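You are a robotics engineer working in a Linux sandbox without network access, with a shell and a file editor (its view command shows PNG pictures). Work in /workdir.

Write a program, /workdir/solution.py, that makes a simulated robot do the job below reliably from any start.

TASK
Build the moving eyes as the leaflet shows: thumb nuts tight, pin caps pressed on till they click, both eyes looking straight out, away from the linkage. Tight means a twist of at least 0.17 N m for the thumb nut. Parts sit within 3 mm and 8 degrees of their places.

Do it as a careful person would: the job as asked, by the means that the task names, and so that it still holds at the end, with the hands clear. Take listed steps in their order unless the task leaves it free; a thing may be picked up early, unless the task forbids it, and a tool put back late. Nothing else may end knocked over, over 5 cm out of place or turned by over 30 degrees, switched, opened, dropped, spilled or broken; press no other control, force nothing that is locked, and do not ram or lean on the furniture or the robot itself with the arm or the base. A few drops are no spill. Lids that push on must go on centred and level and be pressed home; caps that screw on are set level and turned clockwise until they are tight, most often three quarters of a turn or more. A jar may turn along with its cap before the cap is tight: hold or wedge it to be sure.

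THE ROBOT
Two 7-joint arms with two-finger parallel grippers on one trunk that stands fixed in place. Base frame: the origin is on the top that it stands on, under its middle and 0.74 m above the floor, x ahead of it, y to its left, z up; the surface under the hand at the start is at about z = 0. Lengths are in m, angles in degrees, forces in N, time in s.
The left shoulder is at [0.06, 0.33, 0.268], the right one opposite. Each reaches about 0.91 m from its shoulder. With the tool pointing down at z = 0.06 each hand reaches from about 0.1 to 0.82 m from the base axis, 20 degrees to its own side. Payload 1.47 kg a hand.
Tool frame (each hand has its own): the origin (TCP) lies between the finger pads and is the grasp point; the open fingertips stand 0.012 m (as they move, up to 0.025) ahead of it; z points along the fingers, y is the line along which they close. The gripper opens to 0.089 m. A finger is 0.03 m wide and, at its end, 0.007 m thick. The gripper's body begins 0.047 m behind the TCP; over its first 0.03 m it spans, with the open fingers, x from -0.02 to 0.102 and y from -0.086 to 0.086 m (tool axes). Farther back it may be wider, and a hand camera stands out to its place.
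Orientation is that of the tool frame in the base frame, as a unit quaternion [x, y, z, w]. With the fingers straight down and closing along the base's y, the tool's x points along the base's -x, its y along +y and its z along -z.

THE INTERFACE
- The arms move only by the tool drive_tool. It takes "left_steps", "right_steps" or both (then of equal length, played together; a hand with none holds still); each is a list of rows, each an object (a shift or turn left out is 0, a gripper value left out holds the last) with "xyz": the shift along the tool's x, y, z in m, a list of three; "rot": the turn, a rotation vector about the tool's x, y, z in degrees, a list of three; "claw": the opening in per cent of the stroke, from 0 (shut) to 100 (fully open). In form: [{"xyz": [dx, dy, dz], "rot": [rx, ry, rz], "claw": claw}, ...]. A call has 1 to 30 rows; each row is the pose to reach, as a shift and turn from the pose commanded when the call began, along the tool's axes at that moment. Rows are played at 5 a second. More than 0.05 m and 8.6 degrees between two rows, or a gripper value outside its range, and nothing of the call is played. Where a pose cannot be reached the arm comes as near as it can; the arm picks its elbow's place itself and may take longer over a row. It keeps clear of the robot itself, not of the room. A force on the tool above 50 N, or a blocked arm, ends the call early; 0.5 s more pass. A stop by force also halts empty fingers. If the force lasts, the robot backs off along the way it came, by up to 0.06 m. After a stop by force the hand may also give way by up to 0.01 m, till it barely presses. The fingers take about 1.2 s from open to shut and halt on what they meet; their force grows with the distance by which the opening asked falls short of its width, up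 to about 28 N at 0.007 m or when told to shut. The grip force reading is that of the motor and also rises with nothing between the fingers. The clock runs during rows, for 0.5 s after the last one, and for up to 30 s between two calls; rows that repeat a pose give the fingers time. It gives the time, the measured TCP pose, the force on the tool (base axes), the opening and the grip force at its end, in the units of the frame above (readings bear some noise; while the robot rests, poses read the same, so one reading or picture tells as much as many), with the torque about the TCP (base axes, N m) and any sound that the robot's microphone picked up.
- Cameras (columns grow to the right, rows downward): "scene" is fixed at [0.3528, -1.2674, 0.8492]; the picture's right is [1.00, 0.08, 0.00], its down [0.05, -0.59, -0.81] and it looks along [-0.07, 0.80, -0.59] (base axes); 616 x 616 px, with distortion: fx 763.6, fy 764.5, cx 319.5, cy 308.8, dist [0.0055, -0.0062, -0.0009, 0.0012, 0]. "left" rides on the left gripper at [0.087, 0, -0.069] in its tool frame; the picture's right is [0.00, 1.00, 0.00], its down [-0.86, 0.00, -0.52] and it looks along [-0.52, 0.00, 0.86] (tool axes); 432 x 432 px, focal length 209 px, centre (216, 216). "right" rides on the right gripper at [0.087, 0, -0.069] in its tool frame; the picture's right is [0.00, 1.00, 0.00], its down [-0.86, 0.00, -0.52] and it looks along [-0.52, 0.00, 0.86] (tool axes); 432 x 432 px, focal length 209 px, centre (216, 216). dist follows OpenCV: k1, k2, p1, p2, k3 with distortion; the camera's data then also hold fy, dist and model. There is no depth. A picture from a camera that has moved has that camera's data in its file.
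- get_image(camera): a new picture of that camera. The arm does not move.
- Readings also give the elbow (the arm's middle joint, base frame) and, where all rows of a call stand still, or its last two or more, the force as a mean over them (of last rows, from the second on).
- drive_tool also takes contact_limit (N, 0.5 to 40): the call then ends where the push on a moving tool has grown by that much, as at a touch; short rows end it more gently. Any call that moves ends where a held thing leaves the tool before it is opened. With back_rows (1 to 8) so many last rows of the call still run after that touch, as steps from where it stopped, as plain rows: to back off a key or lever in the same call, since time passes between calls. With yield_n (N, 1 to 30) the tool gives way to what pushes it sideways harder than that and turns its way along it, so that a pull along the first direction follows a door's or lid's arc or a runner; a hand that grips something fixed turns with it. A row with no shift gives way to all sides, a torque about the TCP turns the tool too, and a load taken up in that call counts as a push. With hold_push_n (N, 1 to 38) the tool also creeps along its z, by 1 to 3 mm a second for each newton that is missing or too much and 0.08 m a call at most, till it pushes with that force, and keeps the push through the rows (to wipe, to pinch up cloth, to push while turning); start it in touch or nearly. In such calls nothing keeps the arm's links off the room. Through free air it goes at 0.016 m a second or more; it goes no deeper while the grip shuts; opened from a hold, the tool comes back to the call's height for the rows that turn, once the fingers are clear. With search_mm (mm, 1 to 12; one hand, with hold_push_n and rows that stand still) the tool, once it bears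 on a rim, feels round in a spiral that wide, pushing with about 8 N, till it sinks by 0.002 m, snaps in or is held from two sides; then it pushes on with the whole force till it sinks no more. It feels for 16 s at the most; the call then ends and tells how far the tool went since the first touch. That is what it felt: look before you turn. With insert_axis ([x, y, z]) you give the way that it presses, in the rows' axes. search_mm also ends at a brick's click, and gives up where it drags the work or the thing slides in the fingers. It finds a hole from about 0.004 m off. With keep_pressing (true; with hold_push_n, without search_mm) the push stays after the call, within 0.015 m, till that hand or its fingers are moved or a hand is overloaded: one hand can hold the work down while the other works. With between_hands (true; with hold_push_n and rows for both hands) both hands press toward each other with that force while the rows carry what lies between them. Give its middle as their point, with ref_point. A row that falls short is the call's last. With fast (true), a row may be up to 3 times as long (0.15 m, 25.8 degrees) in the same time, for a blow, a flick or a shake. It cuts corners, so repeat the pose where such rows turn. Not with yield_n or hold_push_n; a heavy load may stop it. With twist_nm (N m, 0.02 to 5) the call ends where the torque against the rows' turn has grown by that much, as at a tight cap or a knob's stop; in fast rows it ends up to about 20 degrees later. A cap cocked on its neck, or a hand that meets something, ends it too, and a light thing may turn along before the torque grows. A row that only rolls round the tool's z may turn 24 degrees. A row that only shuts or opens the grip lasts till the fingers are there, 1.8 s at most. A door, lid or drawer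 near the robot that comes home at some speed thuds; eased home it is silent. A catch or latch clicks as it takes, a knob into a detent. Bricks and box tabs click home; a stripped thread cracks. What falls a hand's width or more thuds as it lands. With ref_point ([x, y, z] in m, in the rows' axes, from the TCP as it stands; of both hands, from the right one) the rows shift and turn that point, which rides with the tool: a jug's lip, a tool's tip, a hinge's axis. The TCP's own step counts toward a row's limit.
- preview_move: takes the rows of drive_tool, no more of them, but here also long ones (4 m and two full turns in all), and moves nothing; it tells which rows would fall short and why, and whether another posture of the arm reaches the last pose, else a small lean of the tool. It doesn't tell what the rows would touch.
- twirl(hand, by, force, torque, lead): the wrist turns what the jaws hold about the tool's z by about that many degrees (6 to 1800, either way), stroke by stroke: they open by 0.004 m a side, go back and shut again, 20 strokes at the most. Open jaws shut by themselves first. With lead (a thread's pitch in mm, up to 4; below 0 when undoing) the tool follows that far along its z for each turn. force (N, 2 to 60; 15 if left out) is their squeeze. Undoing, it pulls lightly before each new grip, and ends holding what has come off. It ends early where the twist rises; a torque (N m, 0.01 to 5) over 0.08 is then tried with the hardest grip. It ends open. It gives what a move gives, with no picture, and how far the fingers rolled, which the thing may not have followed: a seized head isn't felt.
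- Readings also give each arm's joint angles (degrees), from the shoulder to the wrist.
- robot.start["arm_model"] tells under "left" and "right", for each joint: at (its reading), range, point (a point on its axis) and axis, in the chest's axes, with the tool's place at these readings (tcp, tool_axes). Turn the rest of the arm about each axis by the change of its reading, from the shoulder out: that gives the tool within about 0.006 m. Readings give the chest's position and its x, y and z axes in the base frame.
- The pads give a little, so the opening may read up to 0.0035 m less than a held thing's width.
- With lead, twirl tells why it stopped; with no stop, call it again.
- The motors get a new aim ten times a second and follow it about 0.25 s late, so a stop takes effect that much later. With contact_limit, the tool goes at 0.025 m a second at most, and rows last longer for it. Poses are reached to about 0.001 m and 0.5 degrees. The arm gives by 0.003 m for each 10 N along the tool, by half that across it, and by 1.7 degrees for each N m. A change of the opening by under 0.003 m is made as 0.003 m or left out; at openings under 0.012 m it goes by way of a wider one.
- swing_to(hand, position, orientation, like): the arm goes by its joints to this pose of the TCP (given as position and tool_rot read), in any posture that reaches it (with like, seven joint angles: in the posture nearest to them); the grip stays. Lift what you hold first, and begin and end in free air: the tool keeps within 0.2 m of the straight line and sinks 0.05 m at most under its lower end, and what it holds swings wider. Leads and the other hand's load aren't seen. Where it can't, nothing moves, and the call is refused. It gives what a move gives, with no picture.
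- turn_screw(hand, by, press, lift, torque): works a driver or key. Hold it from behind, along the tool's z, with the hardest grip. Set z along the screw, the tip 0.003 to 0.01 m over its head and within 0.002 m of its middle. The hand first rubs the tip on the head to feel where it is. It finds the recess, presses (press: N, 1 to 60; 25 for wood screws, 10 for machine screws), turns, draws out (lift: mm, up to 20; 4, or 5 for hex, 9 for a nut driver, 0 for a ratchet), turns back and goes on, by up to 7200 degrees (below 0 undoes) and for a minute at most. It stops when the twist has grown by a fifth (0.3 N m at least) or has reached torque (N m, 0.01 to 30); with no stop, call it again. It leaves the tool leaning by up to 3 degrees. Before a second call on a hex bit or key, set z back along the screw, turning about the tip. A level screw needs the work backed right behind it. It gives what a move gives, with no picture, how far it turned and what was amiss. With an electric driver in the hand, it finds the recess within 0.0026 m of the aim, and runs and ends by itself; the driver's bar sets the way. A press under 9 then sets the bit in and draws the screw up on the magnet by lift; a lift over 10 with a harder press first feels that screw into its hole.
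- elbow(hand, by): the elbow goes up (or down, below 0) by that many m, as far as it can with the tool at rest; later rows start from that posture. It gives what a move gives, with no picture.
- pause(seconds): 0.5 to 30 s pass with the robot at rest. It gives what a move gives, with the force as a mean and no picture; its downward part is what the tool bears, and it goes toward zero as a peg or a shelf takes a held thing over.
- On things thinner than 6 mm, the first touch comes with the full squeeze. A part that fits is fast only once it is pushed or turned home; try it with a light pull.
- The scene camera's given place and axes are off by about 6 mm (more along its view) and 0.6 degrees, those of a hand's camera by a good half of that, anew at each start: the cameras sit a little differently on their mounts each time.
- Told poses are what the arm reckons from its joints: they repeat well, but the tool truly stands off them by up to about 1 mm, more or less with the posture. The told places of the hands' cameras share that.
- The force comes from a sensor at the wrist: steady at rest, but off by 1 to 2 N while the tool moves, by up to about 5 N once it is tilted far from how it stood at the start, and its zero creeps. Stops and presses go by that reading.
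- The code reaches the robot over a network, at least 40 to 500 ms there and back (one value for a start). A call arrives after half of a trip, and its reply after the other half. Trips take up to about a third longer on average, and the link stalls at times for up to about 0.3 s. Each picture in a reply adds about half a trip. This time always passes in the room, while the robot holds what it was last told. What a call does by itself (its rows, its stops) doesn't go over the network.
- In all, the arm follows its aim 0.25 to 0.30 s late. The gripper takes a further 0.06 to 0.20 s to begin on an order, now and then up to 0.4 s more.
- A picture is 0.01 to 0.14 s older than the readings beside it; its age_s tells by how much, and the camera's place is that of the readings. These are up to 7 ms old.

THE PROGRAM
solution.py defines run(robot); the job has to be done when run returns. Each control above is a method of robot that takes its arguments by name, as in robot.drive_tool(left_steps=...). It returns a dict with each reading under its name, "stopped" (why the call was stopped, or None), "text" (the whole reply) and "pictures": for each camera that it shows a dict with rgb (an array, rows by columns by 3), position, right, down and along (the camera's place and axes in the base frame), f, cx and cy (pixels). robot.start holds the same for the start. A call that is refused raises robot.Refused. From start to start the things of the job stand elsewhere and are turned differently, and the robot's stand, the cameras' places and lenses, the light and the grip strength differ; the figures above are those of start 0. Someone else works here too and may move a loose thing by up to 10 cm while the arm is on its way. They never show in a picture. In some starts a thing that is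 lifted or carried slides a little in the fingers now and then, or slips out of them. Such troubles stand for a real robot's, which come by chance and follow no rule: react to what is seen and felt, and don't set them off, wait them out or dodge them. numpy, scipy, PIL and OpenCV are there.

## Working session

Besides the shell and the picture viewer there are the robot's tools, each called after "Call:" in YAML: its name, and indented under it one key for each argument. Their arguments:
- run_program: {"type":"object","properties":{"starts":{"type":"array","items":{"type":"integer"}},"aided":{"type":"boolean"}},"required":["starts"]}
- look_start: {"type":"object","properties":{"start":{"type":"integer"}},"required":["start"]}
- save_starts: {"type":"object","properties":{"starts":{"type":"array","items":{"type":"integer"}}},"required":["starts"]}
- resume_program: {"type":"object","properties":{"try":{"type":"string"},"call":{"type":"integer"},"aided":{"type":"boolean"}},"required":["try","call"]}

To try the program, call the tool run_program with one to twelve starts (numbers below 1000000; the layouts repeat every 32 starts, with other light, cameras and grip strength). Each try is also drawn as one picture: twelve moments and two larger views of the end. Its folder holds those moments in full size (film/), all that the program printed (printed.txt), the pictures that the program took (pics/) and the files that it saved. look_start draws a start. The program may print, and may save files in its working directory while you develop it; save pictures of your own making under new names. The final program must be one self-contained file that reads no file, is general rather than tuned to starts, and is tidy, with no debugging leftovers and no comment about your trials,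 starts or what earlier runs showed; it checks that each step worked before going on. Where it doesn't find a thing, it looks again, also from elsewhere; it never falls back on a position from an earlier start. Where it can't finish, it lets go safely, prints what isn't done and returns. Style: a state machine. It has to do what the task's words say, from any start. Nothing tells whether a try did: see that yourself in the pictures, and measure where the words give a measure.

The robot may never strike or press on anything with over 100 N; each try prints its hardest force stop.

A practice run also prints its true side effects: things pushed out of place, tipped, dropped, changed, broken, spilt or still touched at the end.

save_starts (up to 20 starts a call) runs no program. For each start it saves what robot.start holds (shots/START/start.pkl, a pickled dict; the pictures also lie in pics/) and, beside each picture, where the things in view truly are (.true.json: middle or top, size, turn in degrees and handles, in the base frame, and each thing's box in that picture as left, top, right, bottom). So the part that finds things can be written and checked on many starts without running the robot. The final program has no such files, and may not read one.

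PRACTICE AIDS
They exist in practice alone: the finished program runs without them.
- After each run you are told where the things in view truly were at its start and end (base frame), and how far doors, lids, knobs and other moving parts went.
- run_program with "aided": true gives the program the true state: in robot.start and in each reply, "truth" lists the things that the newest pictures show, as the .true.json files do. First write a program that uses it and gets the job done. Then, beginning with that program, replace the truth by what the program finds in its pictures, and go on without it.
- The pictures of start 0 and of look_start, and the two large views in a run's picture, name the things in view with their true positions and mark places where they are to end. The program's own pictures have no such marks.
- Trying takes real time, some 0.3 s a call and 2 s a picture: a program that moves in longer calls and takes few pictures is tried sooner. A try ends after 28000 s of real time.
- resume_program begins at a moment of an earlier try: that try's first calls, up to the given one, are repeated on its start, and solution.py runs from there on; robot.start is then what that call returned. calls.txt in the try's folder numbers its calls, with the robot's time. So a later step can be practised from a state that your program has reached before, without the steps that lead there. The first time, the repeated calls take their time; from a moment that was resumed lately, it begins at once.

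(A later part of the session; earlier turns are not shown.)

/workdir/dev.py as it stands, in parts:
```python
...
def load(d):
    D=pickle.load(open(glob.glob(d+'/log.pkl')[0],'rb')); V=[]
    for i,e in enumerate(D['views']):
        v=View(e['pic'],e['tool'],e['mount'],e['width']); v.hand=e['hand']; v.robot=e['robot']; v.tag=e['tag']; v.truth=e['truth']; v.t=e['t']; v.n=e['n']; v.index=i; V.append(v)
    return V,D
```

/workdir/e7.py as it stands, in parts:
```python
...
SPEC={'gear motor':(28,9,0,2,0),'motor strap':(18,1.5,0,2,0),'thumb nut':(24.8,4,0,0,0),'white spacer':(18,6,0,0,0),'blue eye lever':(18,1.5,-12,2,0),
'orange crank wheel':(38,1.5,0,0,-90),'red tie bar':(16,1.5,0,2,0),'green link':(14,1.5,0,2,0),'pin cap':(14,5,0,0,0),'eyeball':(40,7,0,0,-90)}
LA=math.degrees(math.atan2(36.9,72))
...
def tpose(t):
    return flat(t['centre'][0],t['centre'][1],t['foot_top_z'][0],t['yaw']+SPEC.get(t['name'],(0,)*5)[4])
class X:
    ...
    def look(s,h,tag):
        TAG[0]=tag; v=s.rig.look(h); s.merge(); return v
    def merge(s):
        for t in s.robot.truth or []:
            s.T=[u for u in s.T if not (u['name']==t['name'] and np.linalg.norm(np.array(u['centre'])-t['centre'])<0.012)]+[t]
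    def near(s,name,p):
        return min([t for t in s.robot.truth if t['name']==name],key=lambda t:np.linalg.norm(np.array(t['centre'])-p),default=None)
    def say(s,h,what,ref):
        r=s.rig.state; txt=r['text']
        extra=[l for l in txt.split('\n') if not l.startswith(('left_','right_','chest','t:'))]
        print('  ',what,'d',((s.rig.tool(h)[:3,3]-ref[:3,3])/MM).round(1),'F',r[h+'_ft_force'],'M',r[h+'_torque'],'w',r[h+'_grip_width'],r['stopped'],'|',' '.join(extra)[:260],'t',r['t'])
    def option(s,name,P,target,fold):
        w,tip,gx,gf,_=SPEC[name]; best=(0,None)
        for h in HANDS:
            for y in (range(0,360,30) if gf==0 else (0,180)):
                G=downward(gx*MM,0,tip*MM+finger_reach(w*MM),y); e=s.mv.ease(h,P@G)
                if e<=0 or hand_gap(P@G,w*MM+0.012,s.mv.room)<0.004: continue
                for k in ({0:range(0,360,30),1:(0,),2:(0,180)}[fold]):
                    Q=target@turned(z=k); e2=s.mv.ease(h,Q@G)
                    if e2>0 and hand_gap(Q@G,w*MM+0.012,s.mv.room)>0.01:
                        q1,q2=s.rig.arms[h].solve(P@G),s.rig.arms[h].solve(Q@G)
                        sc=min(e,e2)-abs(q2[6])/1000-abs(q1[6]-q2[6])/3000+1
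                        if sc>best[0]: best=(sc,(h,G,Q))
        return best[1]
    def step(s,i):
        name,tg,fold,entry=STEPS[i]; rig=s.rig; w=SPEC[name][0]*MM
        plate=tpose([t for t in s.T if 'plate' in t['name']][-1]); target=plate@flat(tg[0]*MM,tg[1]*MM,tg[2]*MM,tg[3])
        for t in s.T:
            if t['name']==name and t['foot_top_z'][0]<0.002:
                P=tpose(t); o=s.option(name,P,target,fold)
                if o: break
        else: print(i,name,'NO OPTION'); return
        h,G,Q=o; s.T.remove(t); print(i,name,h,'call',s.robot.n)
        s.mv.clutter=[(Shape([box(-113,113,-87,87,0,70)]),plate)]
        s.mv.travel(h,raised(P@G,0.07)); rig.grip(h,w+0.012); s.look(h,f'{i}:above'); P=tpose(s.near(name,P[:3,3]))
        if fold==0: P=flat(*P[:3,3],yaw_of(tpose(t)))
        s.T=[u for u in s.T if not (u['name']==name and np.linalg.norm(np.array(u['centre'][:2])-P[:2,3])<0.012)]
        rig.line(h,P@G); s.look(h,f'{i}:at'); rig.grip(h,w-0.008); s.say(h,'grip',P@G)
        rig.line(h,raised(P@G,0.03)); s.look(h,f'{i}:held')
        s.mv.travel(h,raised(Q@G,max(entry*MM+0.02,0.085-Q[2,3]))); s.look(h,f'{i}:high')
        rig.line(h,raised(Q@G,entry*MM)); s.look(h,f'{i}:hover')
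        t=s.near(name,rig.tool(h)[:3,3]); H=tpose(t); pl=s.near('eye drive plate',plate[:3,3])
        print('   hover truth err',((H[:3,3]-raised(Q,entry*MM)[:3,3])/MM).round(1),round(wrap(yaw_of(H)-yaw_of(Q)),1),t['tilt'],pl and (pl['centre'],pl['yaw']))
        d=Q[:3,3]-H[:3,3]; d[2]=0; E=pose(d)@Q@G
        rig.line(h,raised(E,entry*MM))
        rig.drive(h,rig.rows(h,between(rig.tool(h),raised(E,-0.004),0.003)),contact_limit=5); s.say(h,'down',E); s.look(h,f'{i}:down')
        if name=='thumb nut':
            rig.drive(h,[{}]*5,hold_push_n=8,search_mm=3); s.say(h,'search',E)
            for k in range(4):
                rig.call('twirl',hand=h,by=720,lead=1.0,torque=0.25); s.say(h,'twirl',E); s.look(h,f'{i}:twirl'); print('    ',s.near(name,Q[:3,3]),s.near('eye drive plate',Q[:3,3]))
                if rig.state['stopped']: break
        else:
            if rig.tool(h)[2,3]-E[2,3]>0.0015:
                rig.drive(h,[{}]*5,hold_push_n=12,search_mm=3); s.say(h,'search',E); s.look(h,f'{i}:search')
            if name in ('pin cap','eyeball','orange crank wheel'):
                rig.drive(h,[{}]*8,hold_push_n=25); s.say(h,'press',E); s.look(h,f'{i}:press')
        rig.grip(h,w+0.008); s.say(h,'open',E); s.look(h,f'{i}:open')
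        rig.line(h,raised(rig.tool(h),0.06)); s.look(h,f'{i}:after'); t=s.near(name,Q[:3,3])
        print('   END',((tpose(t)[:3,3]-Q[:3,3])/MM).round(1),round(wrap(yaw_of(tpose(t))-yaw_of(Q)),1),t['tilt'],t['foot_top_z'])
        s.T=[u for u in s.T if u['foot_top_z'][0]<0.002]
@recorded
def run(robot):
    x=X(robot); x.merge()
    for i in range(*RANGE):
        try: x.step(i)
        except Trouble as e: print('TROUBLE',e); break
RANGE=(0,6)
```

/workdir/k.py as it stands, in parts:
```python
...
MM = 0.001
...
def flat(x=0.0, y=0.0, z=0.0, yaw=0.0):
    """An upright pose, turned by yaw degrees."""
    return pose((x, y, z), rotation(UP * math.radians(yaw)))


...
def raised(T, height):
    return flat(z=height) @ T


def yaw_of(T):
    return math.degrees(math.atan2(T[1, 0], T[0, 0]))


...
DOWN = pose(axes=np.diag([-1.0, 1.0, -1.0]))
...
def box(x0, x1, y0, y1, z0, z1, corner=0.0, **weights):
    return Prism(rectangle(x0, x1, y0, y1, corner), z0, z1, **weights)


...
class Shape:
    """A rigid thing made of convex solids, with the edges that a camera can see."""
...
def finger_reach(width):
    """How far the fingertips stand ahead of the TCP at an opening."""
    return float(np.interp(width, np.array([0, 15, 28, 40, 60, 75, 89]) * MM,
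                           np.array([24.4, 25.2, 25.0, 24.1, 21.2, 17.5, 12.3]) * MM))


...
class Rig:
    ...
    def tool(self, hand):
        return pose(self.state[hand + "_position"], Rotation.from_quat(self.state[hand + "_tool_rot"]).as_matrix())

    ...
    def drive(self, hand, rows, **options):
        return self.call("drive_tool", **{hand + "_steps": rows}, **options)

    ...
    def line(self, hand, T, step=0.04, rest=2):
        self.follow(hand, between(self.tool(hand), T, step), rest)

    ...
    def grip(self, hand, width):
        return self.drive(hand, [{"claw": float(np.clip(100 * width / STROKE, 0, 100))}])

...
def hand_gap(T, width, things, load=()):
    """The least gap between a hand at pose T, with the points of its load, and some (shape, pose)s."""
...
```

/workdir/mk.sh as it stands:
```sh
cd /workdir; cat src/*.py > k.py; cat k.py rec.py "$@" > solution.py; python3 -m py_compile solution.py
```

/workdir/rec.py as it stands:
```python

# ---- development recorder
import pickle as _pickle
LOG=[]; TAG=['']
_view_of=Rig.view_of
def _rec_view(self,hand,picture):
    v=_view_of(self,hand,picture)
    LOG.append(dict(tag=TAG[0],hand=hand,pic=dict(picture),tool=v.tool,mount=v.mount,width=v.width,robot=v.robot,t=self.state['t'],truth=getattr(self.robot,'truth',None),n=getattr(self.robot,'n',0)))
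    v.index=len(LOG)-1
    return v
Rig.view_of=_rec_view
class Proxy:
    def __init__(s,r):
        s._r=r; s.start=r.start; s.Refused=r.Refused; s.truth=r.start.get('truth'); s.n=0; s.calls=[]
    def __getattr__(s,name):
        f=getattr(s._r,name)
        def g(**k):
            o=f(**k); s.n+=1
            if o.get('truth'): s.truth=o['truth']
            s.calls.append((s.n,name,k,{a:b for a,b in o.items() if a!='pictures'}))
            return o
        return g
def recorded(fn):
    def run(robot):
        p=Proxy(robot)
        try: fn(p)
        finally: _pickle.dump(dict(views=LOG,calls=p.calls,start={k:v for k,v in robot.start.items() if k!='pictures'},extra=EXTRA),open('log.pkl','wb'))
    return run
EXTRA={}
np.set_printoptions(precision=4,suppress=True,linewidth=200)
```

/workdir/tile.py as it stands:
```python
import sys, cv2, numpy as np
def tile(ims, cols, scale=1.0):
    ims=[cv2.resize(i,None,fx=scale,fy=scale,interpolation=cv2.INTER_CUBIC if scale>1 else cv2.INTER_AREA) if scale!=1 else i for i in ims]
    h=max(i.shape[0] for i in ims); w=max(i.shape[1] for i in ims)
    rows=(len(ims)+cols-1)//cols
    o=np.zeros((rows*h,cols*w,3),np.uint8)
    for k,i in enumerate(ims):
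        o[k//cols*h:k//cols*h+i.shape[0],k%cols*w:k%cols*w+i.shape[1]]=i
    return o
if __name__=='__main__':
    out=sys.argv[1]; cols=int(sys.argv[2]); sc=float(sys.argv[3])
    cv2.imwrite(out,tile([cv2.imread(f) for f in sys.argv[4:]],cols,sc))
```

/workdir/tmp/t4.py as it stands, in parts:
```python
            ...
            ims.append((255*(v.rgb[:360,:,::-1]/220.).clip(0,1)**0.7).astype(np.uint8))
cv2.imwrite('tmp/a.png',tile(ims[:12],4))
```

```bash
cd /workdir && sed -e 's/| \(left\|right\) joints allow.*t \([0-9.]*\)$/t \2/' runs/015_start18/printed.txt | cut -c1-330 | head -50
```

```text
0 gear motor left call 0
   grip d [ 0.2 -0.2  0. ] F [0.2, -0.2, 0.1] M [0.01, 0.03, 0.0] w 0.0281 None t 8.8
   hover truth err [-0.7  0.3  0. ] 0.0 0 ([0.35, -0.144, 0.024], -45.0)
   down d [ 0.3  0.  10.8] F [0.2, 0.0, 0.0] M [-0.04, 0.01, 0.0] w 0.0281 stopped in row 14 (left hand): the force on the tool changed by as much as was asked; the commanded pose now lies on the row's line, as far along as the tool got t 21.3
   search d [0.3 0.2 3.9] F [-0.2, 0.2, 0.7] M [-0.02, 0.0, 0.01] w 0.0281 stopped in row 5 (left hand): it sank and bears again, or is held from two sides; the commanded pose is now the measured one t 27.3
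   open d [0.4 0.2 3.8] F [0.2, 0.1, 0.1] M [0.0, 0.03, 0.01] w 0.0352 None t 28.5
   END [1.3 0.3 4. ] 0.0 0 [0.009, 0.042]
1 motor strap right call 23
   grip d [0.2 0.3 0.4] F [0.0, 0.1, 0.2] M [0.01, 0.0, 0.01] w 0.0179 None t 40.3
   hover truth err [-0.7 -0.8 -0. ] 0.0 0 ([0.35, -0.144, 0.024], -45.0)
   down d [ 0.2  0.1 18. ] F [-0.4, -0.2, 0.0] M [0.03, -0.05, -0.01] w 0.0179 stopped in row 4 (right hand): the force on the tool changed by as much as was asked; the commanded pose now lies on the row's line, as far along as the tool got t 53.2
   search d [-0.9 -0.6  3.5] F [-6.4, -9.5, 11.0] M [-0.04, -0.06, 0.23] w 0.0179 None t 71.3
   open d [-1.  -0.6  3.6] F [-0.2, -0.3, -0.1] M [0.05, -0.03, 0.01] w 0.026 None t 73.5
   END [-0.7 -0.8  4. ] -2.0 0 [0.031, 0.039]
2 thumb nut right call 48
   grip d [-0.5 -0.3 -0.1] F [-0.1, -0.2, 0.3] M [0.02, -0.02, 0.0] w 0.0248 None t 83.0
   hover truth err [ 2.5 -0.6 -0. ] -0.0 0 ([0.35, -0.145, 0.024], -45.0)
   down d [ 0.5 -0.2 11.1] F [0.0, 0.0, -0.1] M [0.0, 0.01, 0.0] w 0.0248 stopped in row 4 (right hand): the force on the tool changed by as much as was asked; the commanded pose now lies on the row's line, as far along as the tool got t 90.6
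   search d [ 0.6 -1.6  9.1] F [-0.1, -1.0, 0.6] M [0.03, -0.01, -0.01] w 0.0248 stopped in row 5 (right hand): it sank and bears again, or is held from two sides; the commanded pose is now the measured one t 96.8
   twirl d [ 0.8 -2.1  6.1] F [-0.2, -0.1, 0.2] M [0.02, -0.03, 0.0] w 0.038 None | fingers rolled: 720.0 strokes: 6 t 147.4
     {'name': 'thumb nut', 'centre': [0.416, -0.201, 0.05], 'size': [0.025, 0.025, 0.013], 'yaw': 163.0, 'tilt': 0, 'foot_top_z': [0.043, 0.056]} {'name': 'eye drive plate', 'centre': [0.35, -0.146, 0.024], 'size': [0.225, 0.173, 0.047], 'yaw': -46.0, 'tilt': 0, 'foot_top_z': [0.0, 0.047]}
   twirl d [ 1.2 -2.3  2. ] F [-0.3, 0.1, 0.4] M [-0.01, -0.05, 0.01] w 0.0375 None | fingers rolled: 720.0 strokes: 6 t 198.9
     {'name': 'thumb nut', 'centre': [0.416, -0.201, 0.048], 'size': [0.025, 0.025, 0.013], 'yaw': 161.0, 'tilt': 0, 'foot_top_z': [0.041, 0.054]} {'name': 'eye drive plate', 'centre': [0.35, -0.146, 0.024], 'size': [0.225, 0.173, 0.047], 'yaw': -46.0, 'tilt': 0, 'foot_top_z': [0.0, 0.047]}
   twirl d [ 1.1 -2.4 -0.9] F [0.2, 0.1, 0.5] M [0.0, 0.01, 0.01] w 0.0373 None | fingers rolled: 720.0 strokes: 6 t 251.0
     {'name': 'thumb nut', 'centre': [0.416, -0.201, 0.045], 'size': [0.025, 0.025, 0.013], 'yaw': 152.0, 'tilt': 0, 'foot_top_z': [0.039, 0.052]} {'name': 'eye drive plate', 'centre': [0.35, -0.146, 0.024], 'size': [0.225, 0.173, 0.047], 'yaw': -46.0, 'tilt': 0, 'foot_top_z': [0.0, 0.047]}
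   twirl d [ 1.1 -2.3  0.6] F [0.3, 0.0, 0.4] M [-0.01, 0.04, -0.01] w 0.0373 the twist at the wrist rose to the torque asked for | fingers rolled: 621.0 strokes: 8 stopped: the twist at the wrist rose to the torque asked for t 317.2
     {'name': 'thumb nut', 'centre': [0.416, -0.201, 0.044], 'size': [0.025, 0.025, 0.013], 'yaw': -157.0, 'tilt': 0, 'foot_top_z': [0.037, 0.05]} {'name': 'eye drive plate', 'centre': [0.35, -0.146, 0.024], 'size': [0.225, 0.173, 0.047], 'yaw': -46.0, 'tilt': 0, 'foot_top_z': [0.0, 0.047]}
   open d [ 1.1 -2.3  0.6] F [0.3, 0.0, 0.3] M [0.01, 0.03, 0.0] w 0.0331 None t 318.4
   END [-0.5 -1.6  2. ] 38.0 0 [0.037, 0.05]
3 thumb nut right call 78
   grip d [2.  0.  9.1] F [0.4, 0.3, 1.5] M [-0.01, 0.09, 0.0] w 0.0173 stopped in row 1 (right hand): the held thing left the tool; the commanded pose is now the measured one t 328.1
   hover truth err [-42.7 -41.1 -14. ] 38.0 0 ([0.35, -0.146, 0.024], -46.0)
   down d [ 0.1  0.  -3.8] F [0.3, 0.1, 0.7] M [-0.02, 0.05, 0.01] w 0.0173 None t 335.9
   search d [ -2.7   0.3 -39.2] F [0.0, 0.0, 1.1] M [0.01, 0.02, 0.0] w 0.0173 stopped in row 5 (right hand): it sank and bears again, or is held from two sides; the commanded pose is now the measured one t 341.9
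   twirl d [ -2.7   0.4 -39.2] F [0.2, 0.0, 0.6] M [0.02, 0.02, 0.0] w 0.0 the jaws are shut, and hold nothing | fingers rolled: 0.0 strokes: 0 stopped: the jaws are shut, and hold nothing t 344.4
     {'name': 'thumb nut', 'centre': [0.416, -0.201, 0.044], 'size': [0.025, 0.025, 0.013], 'yaw': -158.0, 'tilt': 0, 'foot_top_z': [0.037, 0.05]} {'name': 'eye drive plate', 'centre': [0.35, -0.146, 0.024], 'size': [0.225, 0.173, 0.047], 'yaw': -46.0, 'tilt': 0, 'foot_top_z': [0.0, 0.047]}
   open d [ -2.7   0.4 -39.3] F [0.1, -0.1, 0.7] M [0.01, 0.01, 0.0] w 0.0329 None t 345.9
   END [-42.7 -41.1   2. ] 38.0 0 [0.037, 0.05]
4 white spacer left call 101
   grip d [ 0.4 -0.5  0.2] F [0.0, -0.1, -0.2] M [0.01, 0.0, -0.01] w 0.0179 None t 364.4
   hover truth err [ 0.   1.1 -1. ] 0.0 0 ([0.35, -0.146, 0.024], -46.0)
   down d [ 0.  -0.7 37.2] F [-0.3, 0.4, -0.2] M [0.0, -0.01, -0.01] w 0.0179 stopped in row 3 (left hand): the force on the tool changed by as much as was asked; the commanded pose now lies on the row's line, as far along as the tool got t 372.5
   search d [0.  0.1 3.9] F [0.0, 0.2, 0.6] M [0.01, 0.01, -0.01] w 0.0179 stopped in row 5 (left hand): it sank and bears again, or is held from two sides; the commanded pose is now the measured one t 376.6
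   open d [0.  0.1 3.9] F [0.0, 0.3, 0.1] M [-0.03, 0.01, 0.0] w 0.026 None t 378.0
   END [ 0.  -0.9  4. ] -1.0 0 [0.009, 0.027]
5 white spacer left call 128
TROUBLE the left hand did not get there: stopped in row 5 (left hand): the force on the tool passed its limit at 69 N (the readings are from after the stop); the commanded pose is now the measured one
```

View /workdir/runs/015_start18/film.png

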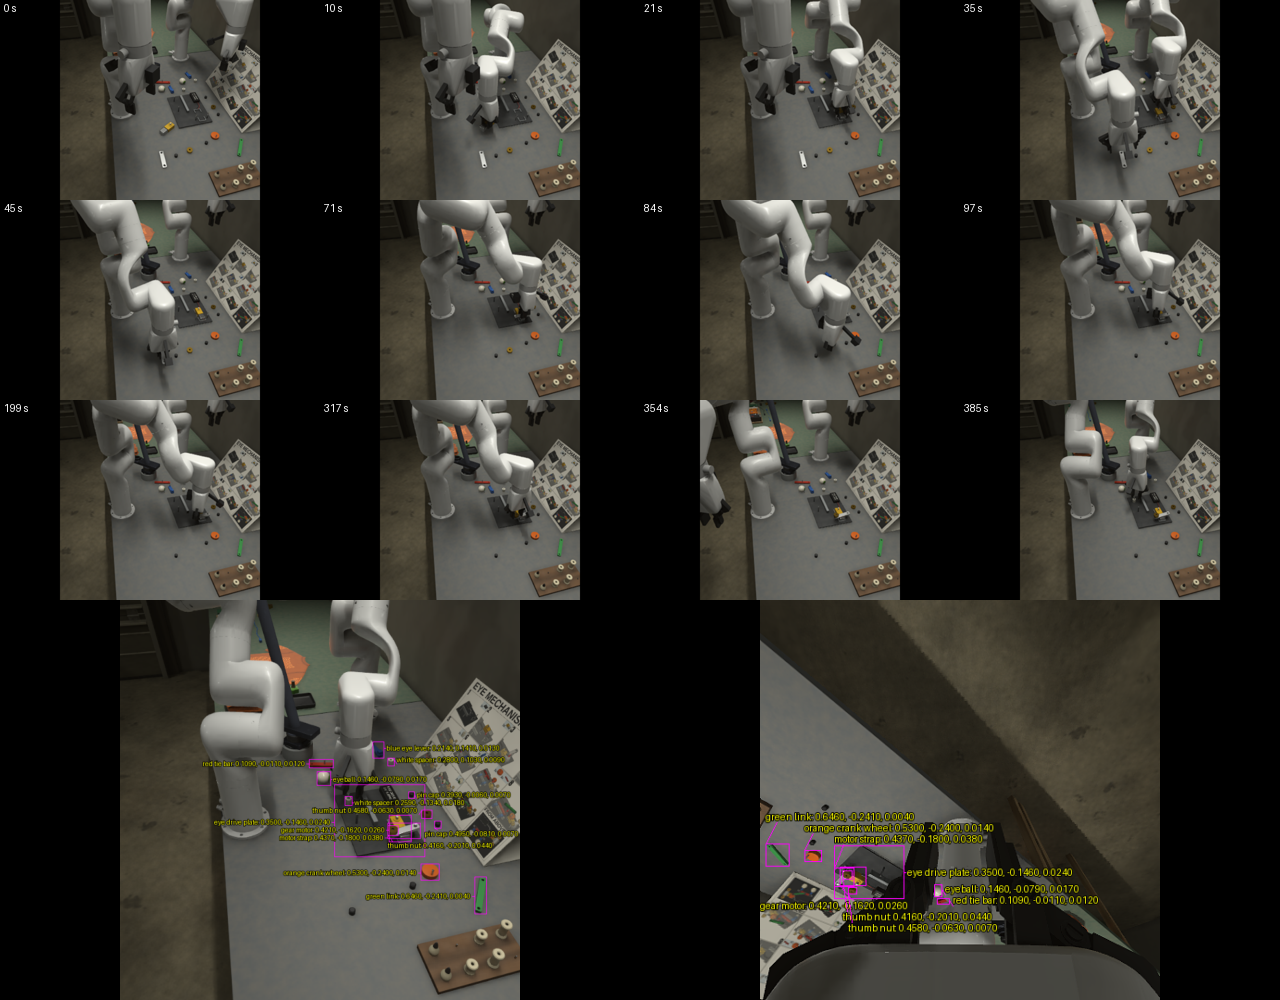

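```bash
cd /workdir && cat > show.py <<'E'
import sys,re
from dev import *
V,D=load(sys.argv[1]); pat=sys.argv[2]; cols=int(sys.argv[3]) if len(sys.argv)>3 else 4; sc=float(sys.argv[4]) if len(sys.argv)>4 else 1
ims=[]
for v in V:
    if re.search(pat,v.tag) or re.fullmatch(pat,'#%d'%v.index):
        im=(255*(v.rgb[:360,:,::-1]/220.).clip(0,1)**0.7).astype(np.uint8).copy()
        cv2.putText(im,f'{v.index} {v.tag}',(4,350),0,0.55,(0,255,255),1); ims.append(im)
cv2.imwrite('tmp/a.png',tile(ims[:24],cols,sc))
E
python3 show.py runs/015_start18 '^[0124]:(at|high|hover)' 4 1; python3 - <<'E'
import sys; sys.path.insert(0,'/workdir')
from dev import *
V,D=load('/workdir/runs/015_start18')
for c in D['calls'][-5:]: print(c[0],c[1],c[3].get('left_position'),[ (t['name'],t['centre']) for t in c[3].get('truth',[]) if 'spacer' in t['name']])
E
```

```text
129 preview_move None [('white spacer', [0.259, -0.134, 0.018]), ('white spacer', [0.28, 0.103, 0.009])]
130 drive_tool [0.2585, -0.0162, 0.1012] [('white spacer', [0.259, -0.134, 0.018]), ('white spacer', [0.28, 0.103, 0.009])]
131 drive_tool [0.2585, -0.0163, 0.1012] [('white spacer', [0.259, -0.134, 0.018]), ('white spacer', [0.28, 0.103, 0.009])]
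132 get_image None [('white spacer', [0.259, -0.134, 0.018]), ('white spacer', [0.28, 0.103, 0.009])]
133 drive_tool [0.2596, -0.1133, 0.0518] [('white spacer', [0.259, -0.134, 0.018]), ('white spacer', [0.28, 0.103, 0.009])]
```

View /workdir/tmp/a.png

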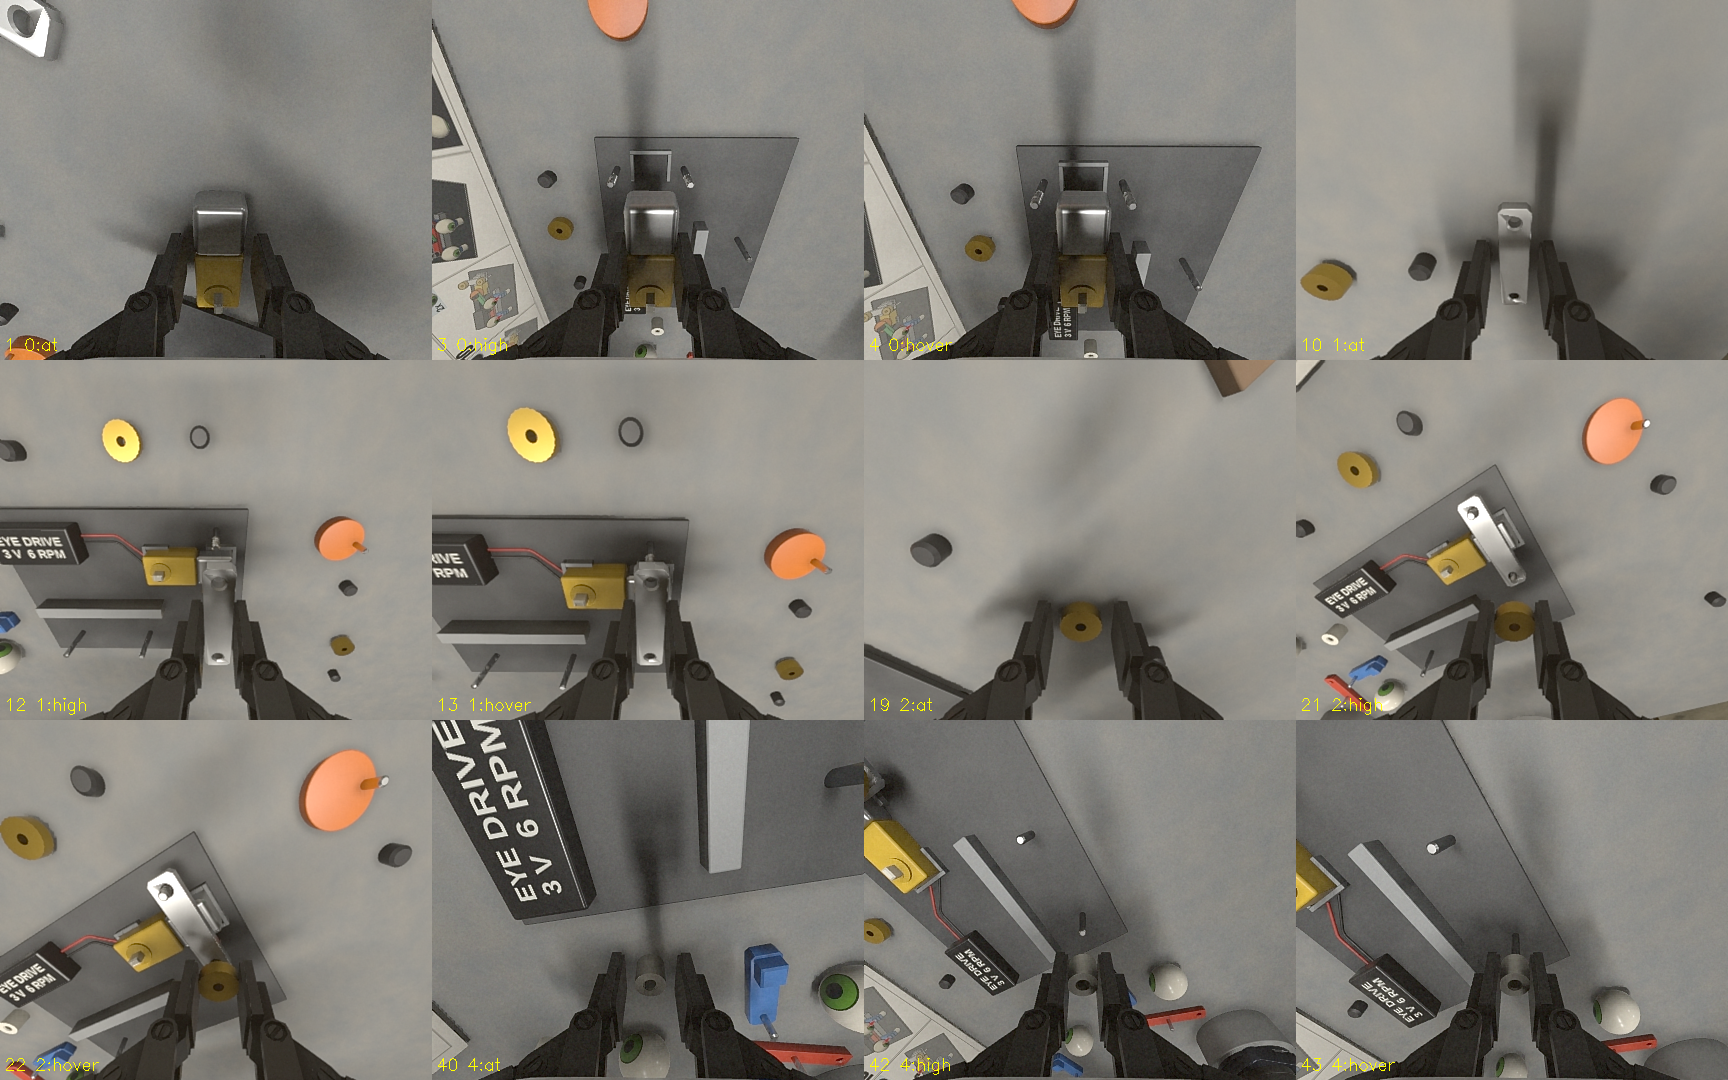

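```bash
cd /workdir && python3 - <<'E'
s=open('e7.py').read()
s=s.replace("tg[2]*MM,tg[3])","(tg[2]+4)*MM,tg[3])")
s=s.replace("s.T=[u for u in s.T if u['foot_top_z'][0]<0.002]","s.T=[u for u in s.T if u['foot_top_z'][0]<0.002 and not (u['name']==name and np.linalg.norm(np.array(u['centre'][:2])-P[:2,3])<0.012)]")
s=s.replace("if e<=0 or hand_gap(P@G,w*MM+0.012,s.mv.room)<0.004: continue","if e<=0 or hand_gap(P@G,w*MM+0.012,s.mv.room+nb)<0.003: continue")
s=s.replace("best=(0,None)\n","best=(0,None)\n        nb=[(Shape([box(-u['size'][0]*500,u['size'][0]*500,-u['size'][1]*500,u['size'][1]*500,0,u['size'][2]*1000 if 'plate' not in u['name'] else 28)]),flat(*u['centre'][:2],0,u['yaw'])) for u in s.T if u['name'] in list(SPEC)+['eye drive plate'] and np.linalg.norm(np.array(u['centre'][:2])-P[:2,3])>0.005]\n")
s=s.replace("if not l.startswith(('left_','right_','chest','t:'))]","if not l.startswith(('left_','right_','chest','t:','stopped')) and 'joints allow' not in l]").replace("r['stopped'],'|'","(r['stopped'] or '')[15:75],'|'")
s=s.replace("RANGE=(0,6)","RANGE=(5,17)")
s=s.replace("s.look(h,f'{i}:above'); P=tpose(s.near(name,P[:3,3]))","s.look(h,f'{i}:above')")
s=s.replace("H=tpose(t); pl=","H=tpose(t) if t and np.linalg.norm(np.array(t['centre'])-rig.tool(h)[:3,3])<0.04 else raised(Q,entry*MM); t=t or {'tilt':None}; pl=")
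s=s.replace("        print('   END',","        if t: print('   END',")
open('e7.py','w').write(s)
E
sh mk.sh e7.py; sed -n 124,129p runs/015_start18/calls.txt
```

```text
124 376.8 s get_image
125 378.0 s drive_tool
126 378.1 s get_image
127 379.6 s drive_tool
128 379.7 s get_image
129 380.6 s preview_move
```

Call:
resume_program:
  try: "runs/015_start18"
  call: 128
  aided: true

```text
start 18: the program ran to its end; ended at 585 s after 170 calls; force stops 0; side effects: none; picture: runs/016_start18/film.png
truly, at the start (base frame, m): eye drive plate middle [0.35, -0.144, 0.024], turned -45.0 degrees; white spacer middle [0.259, -0.016, 0.009], turned 125.0 degrees; blue eye lever middle [0.19, -0.046, 0.013], turned 138.0 degrees; eyeball middle [0.216, 0.053, 0.017], turned 71.0 degrees; white spacer middle [0.28, 0.103, 0.009], turned 110.0 degrees; blue eye lever middle [0.214, 0.141, 0.013], turned 144.0 degrees; eyeball middle [0.146, -0.079, 0.017], turned 107.0 degrees; gear motor middle [0.323, -0.322, 0.017], turned -105.0 degrees; motor strap middle [0.387, -0.466, 0.004], turned 133.0 degrees; orange crank wheel middle [0.53, -0.24, 0.014], turned 34.0 degrees; red tie bar middle [0.109, -0.011, 0.012], turned -150.0 degrees; green link middle [0.646, -0.241, 0.004], turned -82.0 degrees; thumb nut middle [0.464, -0.372, 0.007], turned 149.0 degrees; thumb nut middle [0.458, -0.063, 0.007], turned 77.0 degrees; pin cap middle [0.498, -0.1, 0.007], turned -51.0 degrees; pin cap middle [0.393, -0.006, 0.007], turned 83.0 degrees
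truly, at the end (base frame, m): eye drive plate middle [0.35, -0.146, 0.024], turned -46.0 degrees; white spacer middle [0.259, -0.134, 0.018], turned 104.0 degrees; blue eye lever middle [0.275, -0.118, 0.04], turned 43.0 degrees; eyeball middle [0.216, 0.053, 0.017], turned 71.0 degrees; white spacer middle [0.315, -0.191, 0.018], turned 103.0 degrees; blue eye lever middle [0.331, -0.175, 0.04], turned 44.0 degrees; eyeball middle [0.146, -0.079, 0.017], turned 107.0 degrees; gear motor middle [0.421, -0.162, 0.026], turned -46.0 degrees; motor strap middle [0.437, -0.18, 0.038], turned -136.0 degrees; orange crank wheel middle [0.404, -0.145, 0.047], turned -49.0 degrees; red tie bar middle [0.319, -0.131, 0.049], turned 134.0 degrees; green link middle [0.357, -0.142, 0.049], turned -17.0 degrees; thumb nut middle [0.416, -0.201, 0.044], turned -158.0 degrees; thumb nut middle [0.458, -0.063, 0.007], turned 77.0 degrees; pin cap middle [0.292, -0.103, 0.052], turned -69.0 degrees; pin cap middle [0.393, -0.006, 0.007], turned 83.0 degrees
nge crank wheel right call 68
   grip d [0.  0.9 0.4] F [0.4, 0.1, 0.6] M [-0.01, 0.06, 0.0] w 0.0375  |  t 466.1
   hover truth err [-0.1 -0.3 -1. ] 0.0 0 ([0.35, -0.146, 0.024], -46.0)
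   down d [0.2 0.8 9.2] F [0.6, -0.2, 0.9] M [-0.01, 0.08, 0.0] w 0.0375 3 (right hand): the force on the tool changed by as much as  |  t 475.4
   search d [-2.   2.6 -0.3] F [0.2, -0.2, 1.7] M [0.02, 0.06, 0.0] w 0.0375 5 (right hand): it sank and bears again, or is held from two | the right tool went since the first touch: [-0.0032, 0.0018, -0.0093] t 480.1
   press d [-0.4  2.9 -3.8] F [-8.2, -5.7, 24.6] M [-0.28, 0.2, -0.09] w 0.0373  |  t 482.5
   open d [-0.5  3.  -3.8] F [0.6, 0.0, 0.6] M [0.01, 0.08, 0.0] w 0.0465  |  t 484.2
   END [-1.1  2.7  0. ] 3.0 0 [0.033, 0.061]
9 red tie bar left call 93
   grip d [ 0.1 -0.1  0.1] F [0.3, 0.2, 0.3] M [0.01, 0.05, 0.0] w 0.0161  |  t 494.5
   hover truth err [-0.2 -0.4  0. ] 0.0 0 ([0.35, -0.146, 0.024], -46.0)
   down d [ 0.6 -0.7  0. ] F [-0.3, 0.5, 0.4] M [-0.05, -0.04, -0.01] w 0.0161 9 (left hand): the force on the tool changed by as much as w |  t 512.7
   open d [ 0.6 -0.8  0. ] F [-0.1, 0.2, -0.3] M [-0.03, -0.01, 0.0] w 0.0239  |  t 514.1
   END [ 0.8 -0.4  0. ] 0.0 0 [0.037, 0.061]
10 green link right call 118
   grip d [0.6 0.4 0.3] F [0.6, 0.0, 1.1] M [0.01, 0.07, 0.01] w 0.014  |  t 526.8
   hover truth err [ 0.6 -0.3  0. ] -0.1 0 ([0.35, -0.146, 0.024], -46.0)
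   down d [0.2 0.7 0.2] F [0.8, 0.1, 1.9] M [0.03, 0.16, 0.04] w 0.014 9 (right hand): the force on the tool changed by as much as  |  t 540.6
   open d [ 1.  -0.1  0.3] F [2.1, 1.2, 0.6] M [0.05, 0.07, 0.01] w 0.0221  |  t 542.3
   END [ 0.6 -0.3  0. ] 1.9 0 [0.045, 0.053]
11 pin cap left call 142
   grip d [0.  0.2 0.4] F [-0.3, 0.2, -0.1] M [-0.03, -0.03, -0.02] w 0.014  |  t 559.8
   hover truth err [ 1.6 -0.2  0. ] 0.0 0 ([0.35, -0.146, 0.024], -46.0)
   down d [-0.2 -0.3  7.3] F [0.1, 0.3, -0.3] M [-0.03, 0.03, -0.02] w 0.014 5 (left hand): the force on the tool changed by as much as w |  t 569.2
   search d [1.  1.6 1.6] F [-0.9, -0.3, 1.2] M [-0.04, -0.02, 0.0] w 0.014 5 (left hand): it sank and bears again, or is held from two  | the left tool went since the first touch: [0.0006, 0.0022, -0.0003] t 578.7
   press d [ 3.1 -1.6 -5.3] F [-2.9, 5.4, 24.1] M [0.05, 0.09, -0.03] w 0.0136  | heard: snap t 581.1
   open d [ 3.1 -1.4 -4.9] F [0.0, 0.1, -0.7] M [-0.03, 0.01, 0.0] w 0.0216  |  t 583.2
TROUBLE the left hand did not get there: out of reach
```

```bash
cd /workdir && cut -c1-250 runs/016_start18/printed.txt | head -24; python3 - <<'E'
import sys; sys.path.insert(0,'/workdir')
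from dev import *
V,D=load('/workdir/runs/016_start18')
for c in D['calls'][-7:]: print(c[0],c[1],c[2] if c[1]!='drive_tool' else (len(c[2].get('left_steps')),c[2]['left_steps'][-1]),c[3]['text'][:700].replace('\n',' ') if c[0]>D['calls'][-2][0] else c[3].get('left_position'))
E
python3 show.py runs/016_start18 '^(6|8|9|10|11):(at|hover|open)|11:(press|search|down)' 5 0.85
```

```text
5 white spacer left call 0
   grip d [ 0.  -0.1  1.1] F [0.1, 0.5, -0.4] M [-0.07, 0.02, -0.01] w 0.0179  |  t 387.9
   hover truth err [-0.6  0.6  0. ] 0.0 0 ([0.35, -0.146, 0.024], -46.0)
   down d [ 0.1  0.4 33.1] F [-0.2, 0.4, 0.0] M [-0.05, 0.0, 0.01] w 0.0179 5 (left hand): the force on the tool changed by as much as w |  t 396.6
   search d [-0.3  0.9 -0.1] F [0.1, 0.6, 0.5] M [-0.01, 0.04, -0.01] w 0.0179 5 (left hand): it sank and bears again, or is held from two  | the left tool went since the first touch: [-0.0007, 0.0006, -0.0336] t 400.7
   open d [-0.2  0.7 -0.2] F [0.0, 0.1, -0.4] M [-0.01, 0.01, -0.01] w 0.026  |  t 402.1
   END [ 0.4 -0.4 -0. ] -1.0 0 [0.009, 0.027]
6 blue eye lever left call 23
   grip d [-0.3 -0.6  0.4] F [0.1, 0.5, -0.3] M [-0.06, 0.03, 0.0] w 0.0179  |  t 411.8
   hover truth err [-0.2 -0.5  0. ] 0.0 0 ([0.35, -0.146, 0.024], -46.0)
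   down d [-0.3 -0.3  0.4] F [-0.1, 0.8, 0.1] M [-0.08, 0.01, -0.01] w 0.0179 9 (left hand): the force on the tool changed by as much as w |  t 422.2
   open d [-0.3 -0.3  0.4] F [-0.2, 0.3, -0.3] M [-0.03, -0.03, 0.0] w 0.0265  |  t 423.6
   END [-0.2 -0.5  0. ] 0.0 0 [0.027, 0.053]
7 blue eye lever right call 44
   grip d [-1.  -0.2 -0.1] F [0.6, -0.3, 0.4] M [0.05, 0.08, 0.0] w 0.0179  |  t 444.2
   hover truth err [1.2 0.  0. ] 0.0 1 ([0.35, -0.146, 0.024], -46.0)
   down d [ 0.5 -0.4  0. ] F [0.5, 0.4, 1.7] M [0.01, 0.05, 0.0] w 0.0179 9 (right hand): the force on the tool changed by as much as  |  t 455.2
   open d [ 0.5 -0.4 -0.1] F [0.5, 0.1, 0.7] M [-0.01, 0.08, 0.0] w 0.0265  |  t 456.6
   END [0.2 0.  0. ] 0.0 0 [0.027, 0.053]
8 orange crank wheel right call 68
   grip d [0.  0.9 0.4] F [0.4, 0.1, 0.6] M [-0.01, 0.06, 0.0] w 0.0375  |  t 466.1
   hover truth err [-0.1 -0.3 -1. ] 0.0 0 ([0.35, -0.146, 0.024], -46.0)
   down d [0.2 0.8 9.2] F [0.6, -0.2, 0.9] M [-0.01, 0.08, 0.0] w 0.0375 3 (right hand): the force on the tool changed by as much as  |  t 475.4
   search d [-2.   2.6 -0.3] F [0.2, -0.2, 1.7] M [0.02, 0.06, 0.0] w 0.0375 5 (right hand): it sank and bears again, or is held from two | the right tool went since the first touch: [-0.0032, 0.0018, -0.0093] t 480.1
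164 drive_tool (5, {}) [0.2907, -0.1001, 0.0767]
165 get_image {'camera': 'left'} None
166 drive_tool (8, {}) [0.2928, -0.1033, 0.0698]
167 get_image {'camera': 'left'} None
168 drive_tool (1, {'claw': 24.719101123595504}) [0.2928, -0.1031, 0.0702]
169 get_image {'camera': 'left'} None
170 drive_tool (4, {'xyz': [0.0005684713710068512, 0.0004077303629568263, -0.059995921496810656], 'rot': [0.0, 0.0, 0.0]}) t: 584.8 left_position: [0.2915, -0.1002, 0.1159] left_tool_rot: [0.918, -0.397, 0.0, 0.003] left_ft_force: [0.1, 0.2, -0.4] left_mean force: [0.0, 0.29, -0.07] left_torque: [-0.02, 0.02, -0.01] left_grip_width: 0.0216 left_gripper_force: 0.0 left_joint angles: [48.2, 12.1, 13.8, 122.1, -3.6, 46.0, 17.4] left_elbow: [0.125, 0.239, 0.544] right_position: [0.0603, -0.6201, 0.36] right_tool_rot: [-0.706, 0.708, 0.0, -0.004] right_ft_force: [0.8, -0.4, 0.8] right_mean force: [0.8, -0.27, 0.85] right_torque: [0.06, 0.12, 0.0] right_grip_width: 0.0221 right_gripper_force: 0.0 right_joint angles: [-63.4, -38.6, -17.1, 127.0, -11.0, 90.2, 13.1] right_elbow: [-0.0181, -0.2081, 0.528] left joints allo
```

View /workdir/tmp/a.png

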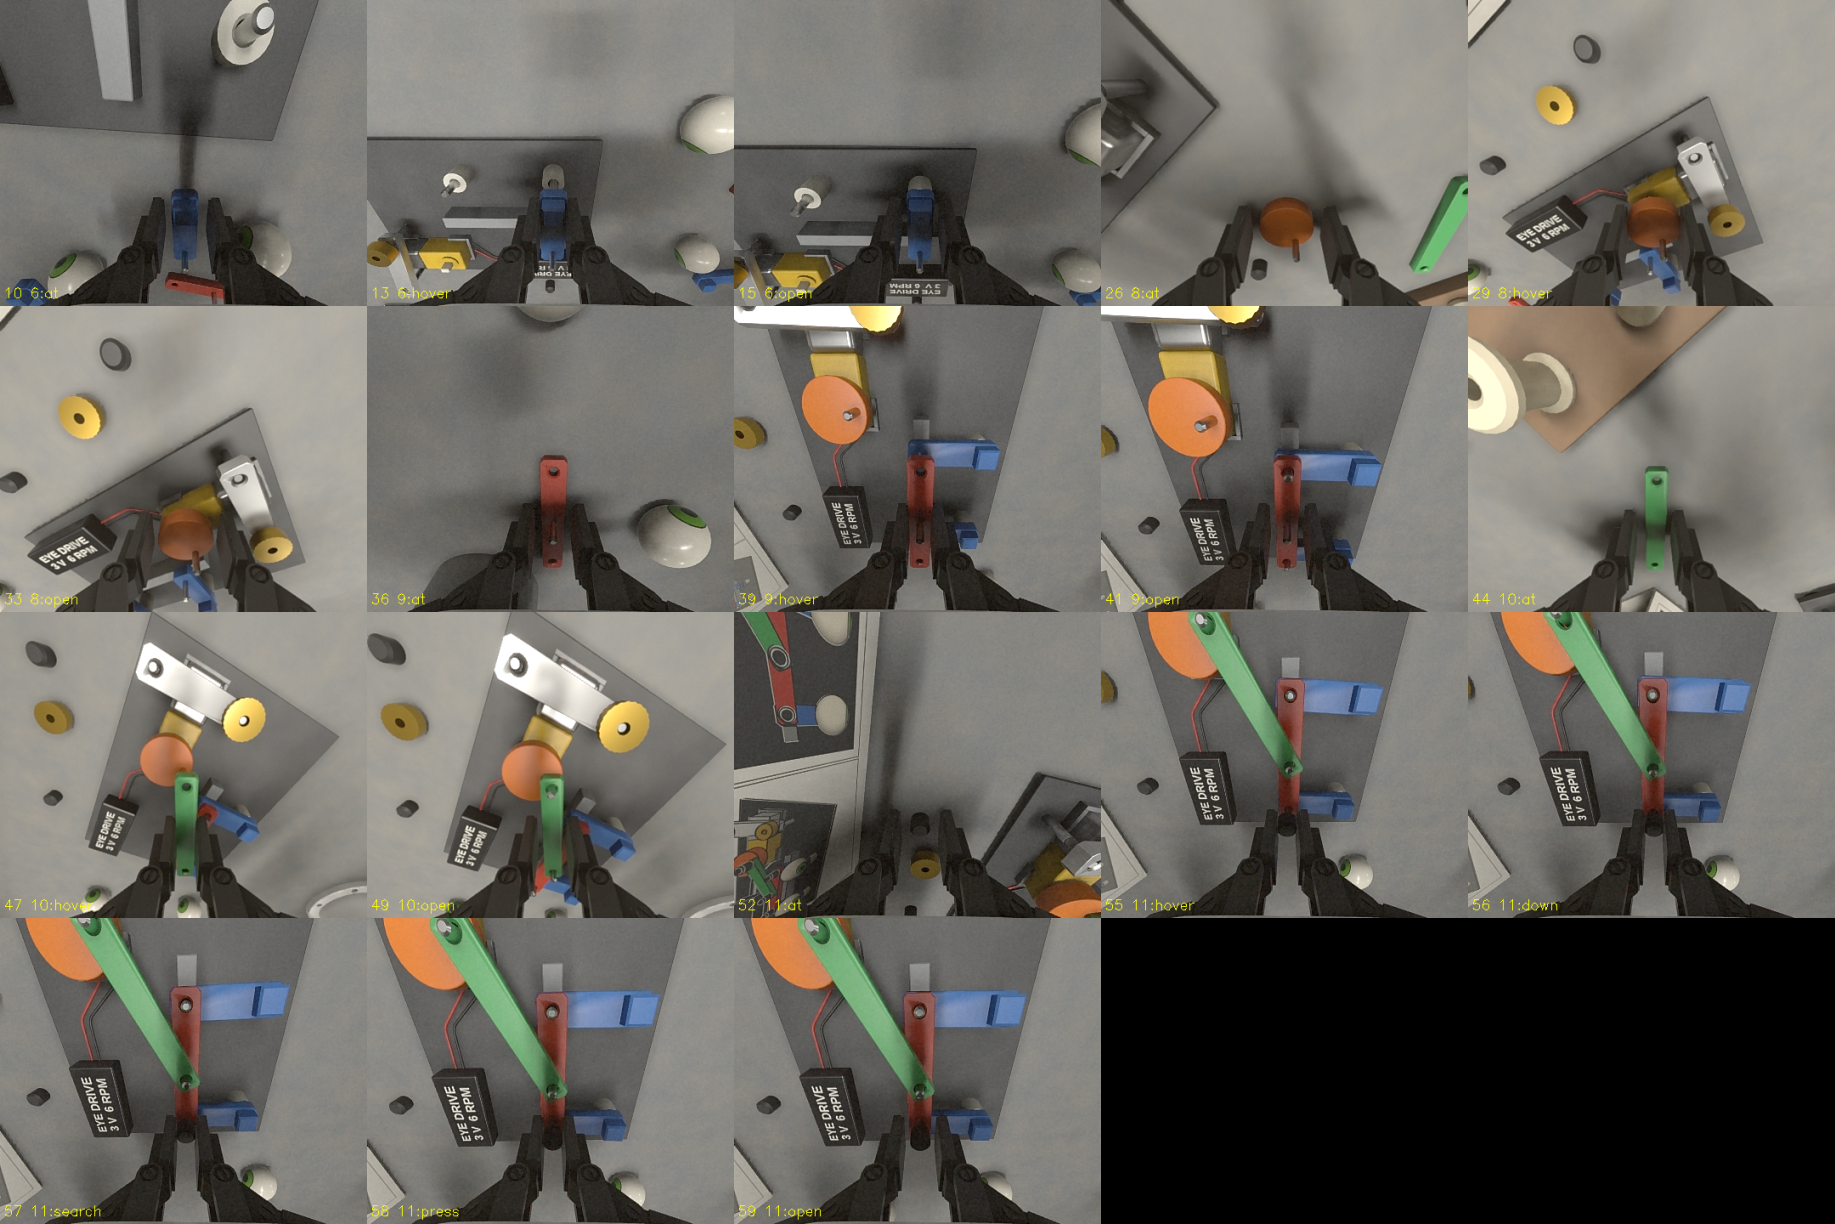

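```bash
cd /workdir && python3 - <<'E'
import sys; sys.path.insert(0,'/workdir')
from dev import *
V,D=load('/workdir/runs/016_start18')
for c in D['calls'][-5:]:
    if c[1]=='drive_tool':
        print(c[0],[ (np.round(r.get('xyz',0),4).tolist(),r.get('claw')) for r in c[2]['left_steps']][:4],{k:v for k,v in c[3].items() if not k.startswith(('right','chest')) and k not in ('text','truth','left_joint angles','left_elbow','left_tool_rot')})
E
tail -8 runs/016_start18/calls.txt
```

```text
166 [(0, None), (0, None), (0, None), (0, None)] {'stopped': None, 't': 581.1, 'left_position': [0.2928, -0.1033, 0.0698], 'left_ft_force': [-2.9, 5.4, 24.1], 'left_mean force': [-2.85, 4.63, 18.71], 'left_torque': [0.05, 0.09, -0.03], 'left_grip_width': 0.0136, 'left_gripper_force': 18.0, "left joints allow a turn about the tool's z of": [230.0, -200.0], 'heard': 'snap'}
168 [(0, 24.719101123595504)] {'stopped': None, 't': 583.2, 'left_position': [0.2928, -0.1031, 0.0702], 'left_ft_force': [0.0, 0.1, -0.7], 'left_mean force': [-0.08, 0.08, -0.48], 'left_torque': [-0.03, 0.01, 0.0], 'left_grip_width': 0.0216, 'left_gripper_force': 0.0, "left joints allow a turn about the tool's z of": [230.0, -170.0]}
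170 [([0.0003, 0.0002, -0.03], None), ([0.0006, 0.0004, -0.06], None), ([0.0006, 0.0004, -0.06], None), ([0.0006, 0.0004, -0.06], None)] {'stopped': None, 't': 584.8, 'left_position': [0.2915, -0.1002, 0.1159], 'left_ft_force': [0.1, 0.2, -0.4], 'left_mean force': [0.0, 0.29, -0.07], 'left_torque': [-0.02, 0.02, -0.01], 'left_grip_width': 0.0216, 'left_gripper_force': 0.0, "left joints allow a turn about the tool's z of": [200.0, -160.0]}
291 569.4 s get_image
292 578.7 s drive_tool
293 578.8 s get_image
294 581.1 s drive_tool
295 581.2 s get_image
296 583.2 s drive_tool
297 583.3 s get_image
298 584.8 s drive_tool
```

```bash
cd /workdir && python3 - <<'E'
s=open('e7.py').read()
s=s.replace("""            if rig.tool(h)[2,3]-E[2,3]>0.0015:
""","""            if rig.tool(h)[2,3]-E[2,3]>0.003:
""")
s=s.replace("""            if name in ('pin cap','eyeball','orange crank wheel'):
                rig.drive(h,[{}]*8,hold_push_n=25); s.say(h,'press',E); s.look(h,f'{i}:press')
""","""            if name=='eyeball':
                rig.drive(h,[{'xyz':[0,0,0.001*k]} for k in range(1,16)],contact_limit=15); s.say(h,'press',E)
""")
s=s.replace("""        rig.line(h,raised(rig.tool(h),0.06)); s.look""","""        if name in ('pin cap','eyeball'):
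            top=13 if name=='pin cap' else 34
            K=flat(*rig.tool(h)[:2,3],Q[2,3]+top*MM+finger_reach(0),yaw_of(E)+180)@DOWN
            rig.line(h,raised(K,0.008)); rig.grip(h,0)
            for F in (4,10,16,22,30,38):
                rig.drive(h,[{'xyz':[0,0,0.001*k]} for k in range(1,25)],contact_limit=F); s.say(h,f'tip{F}',K)
            s.look(h,f'{i}:tip')
        rig.line(h,raised(rig.tool(h),0.06)); s.look""")
s=s.replace("'pin cap':(14,5,","'pin cap':(14,6,").replace("RANGE=(5,17)","RANGE=(12,17)")
s=s.replace("    x=X(robot); x.merge()\n","    x=X(robot); x.merge(); x.look('left','first'); x.look('right','first')\n")
open('e7.py','w').write(s)
E
sh mk.sh e7.py
```

```text
(no output)
```

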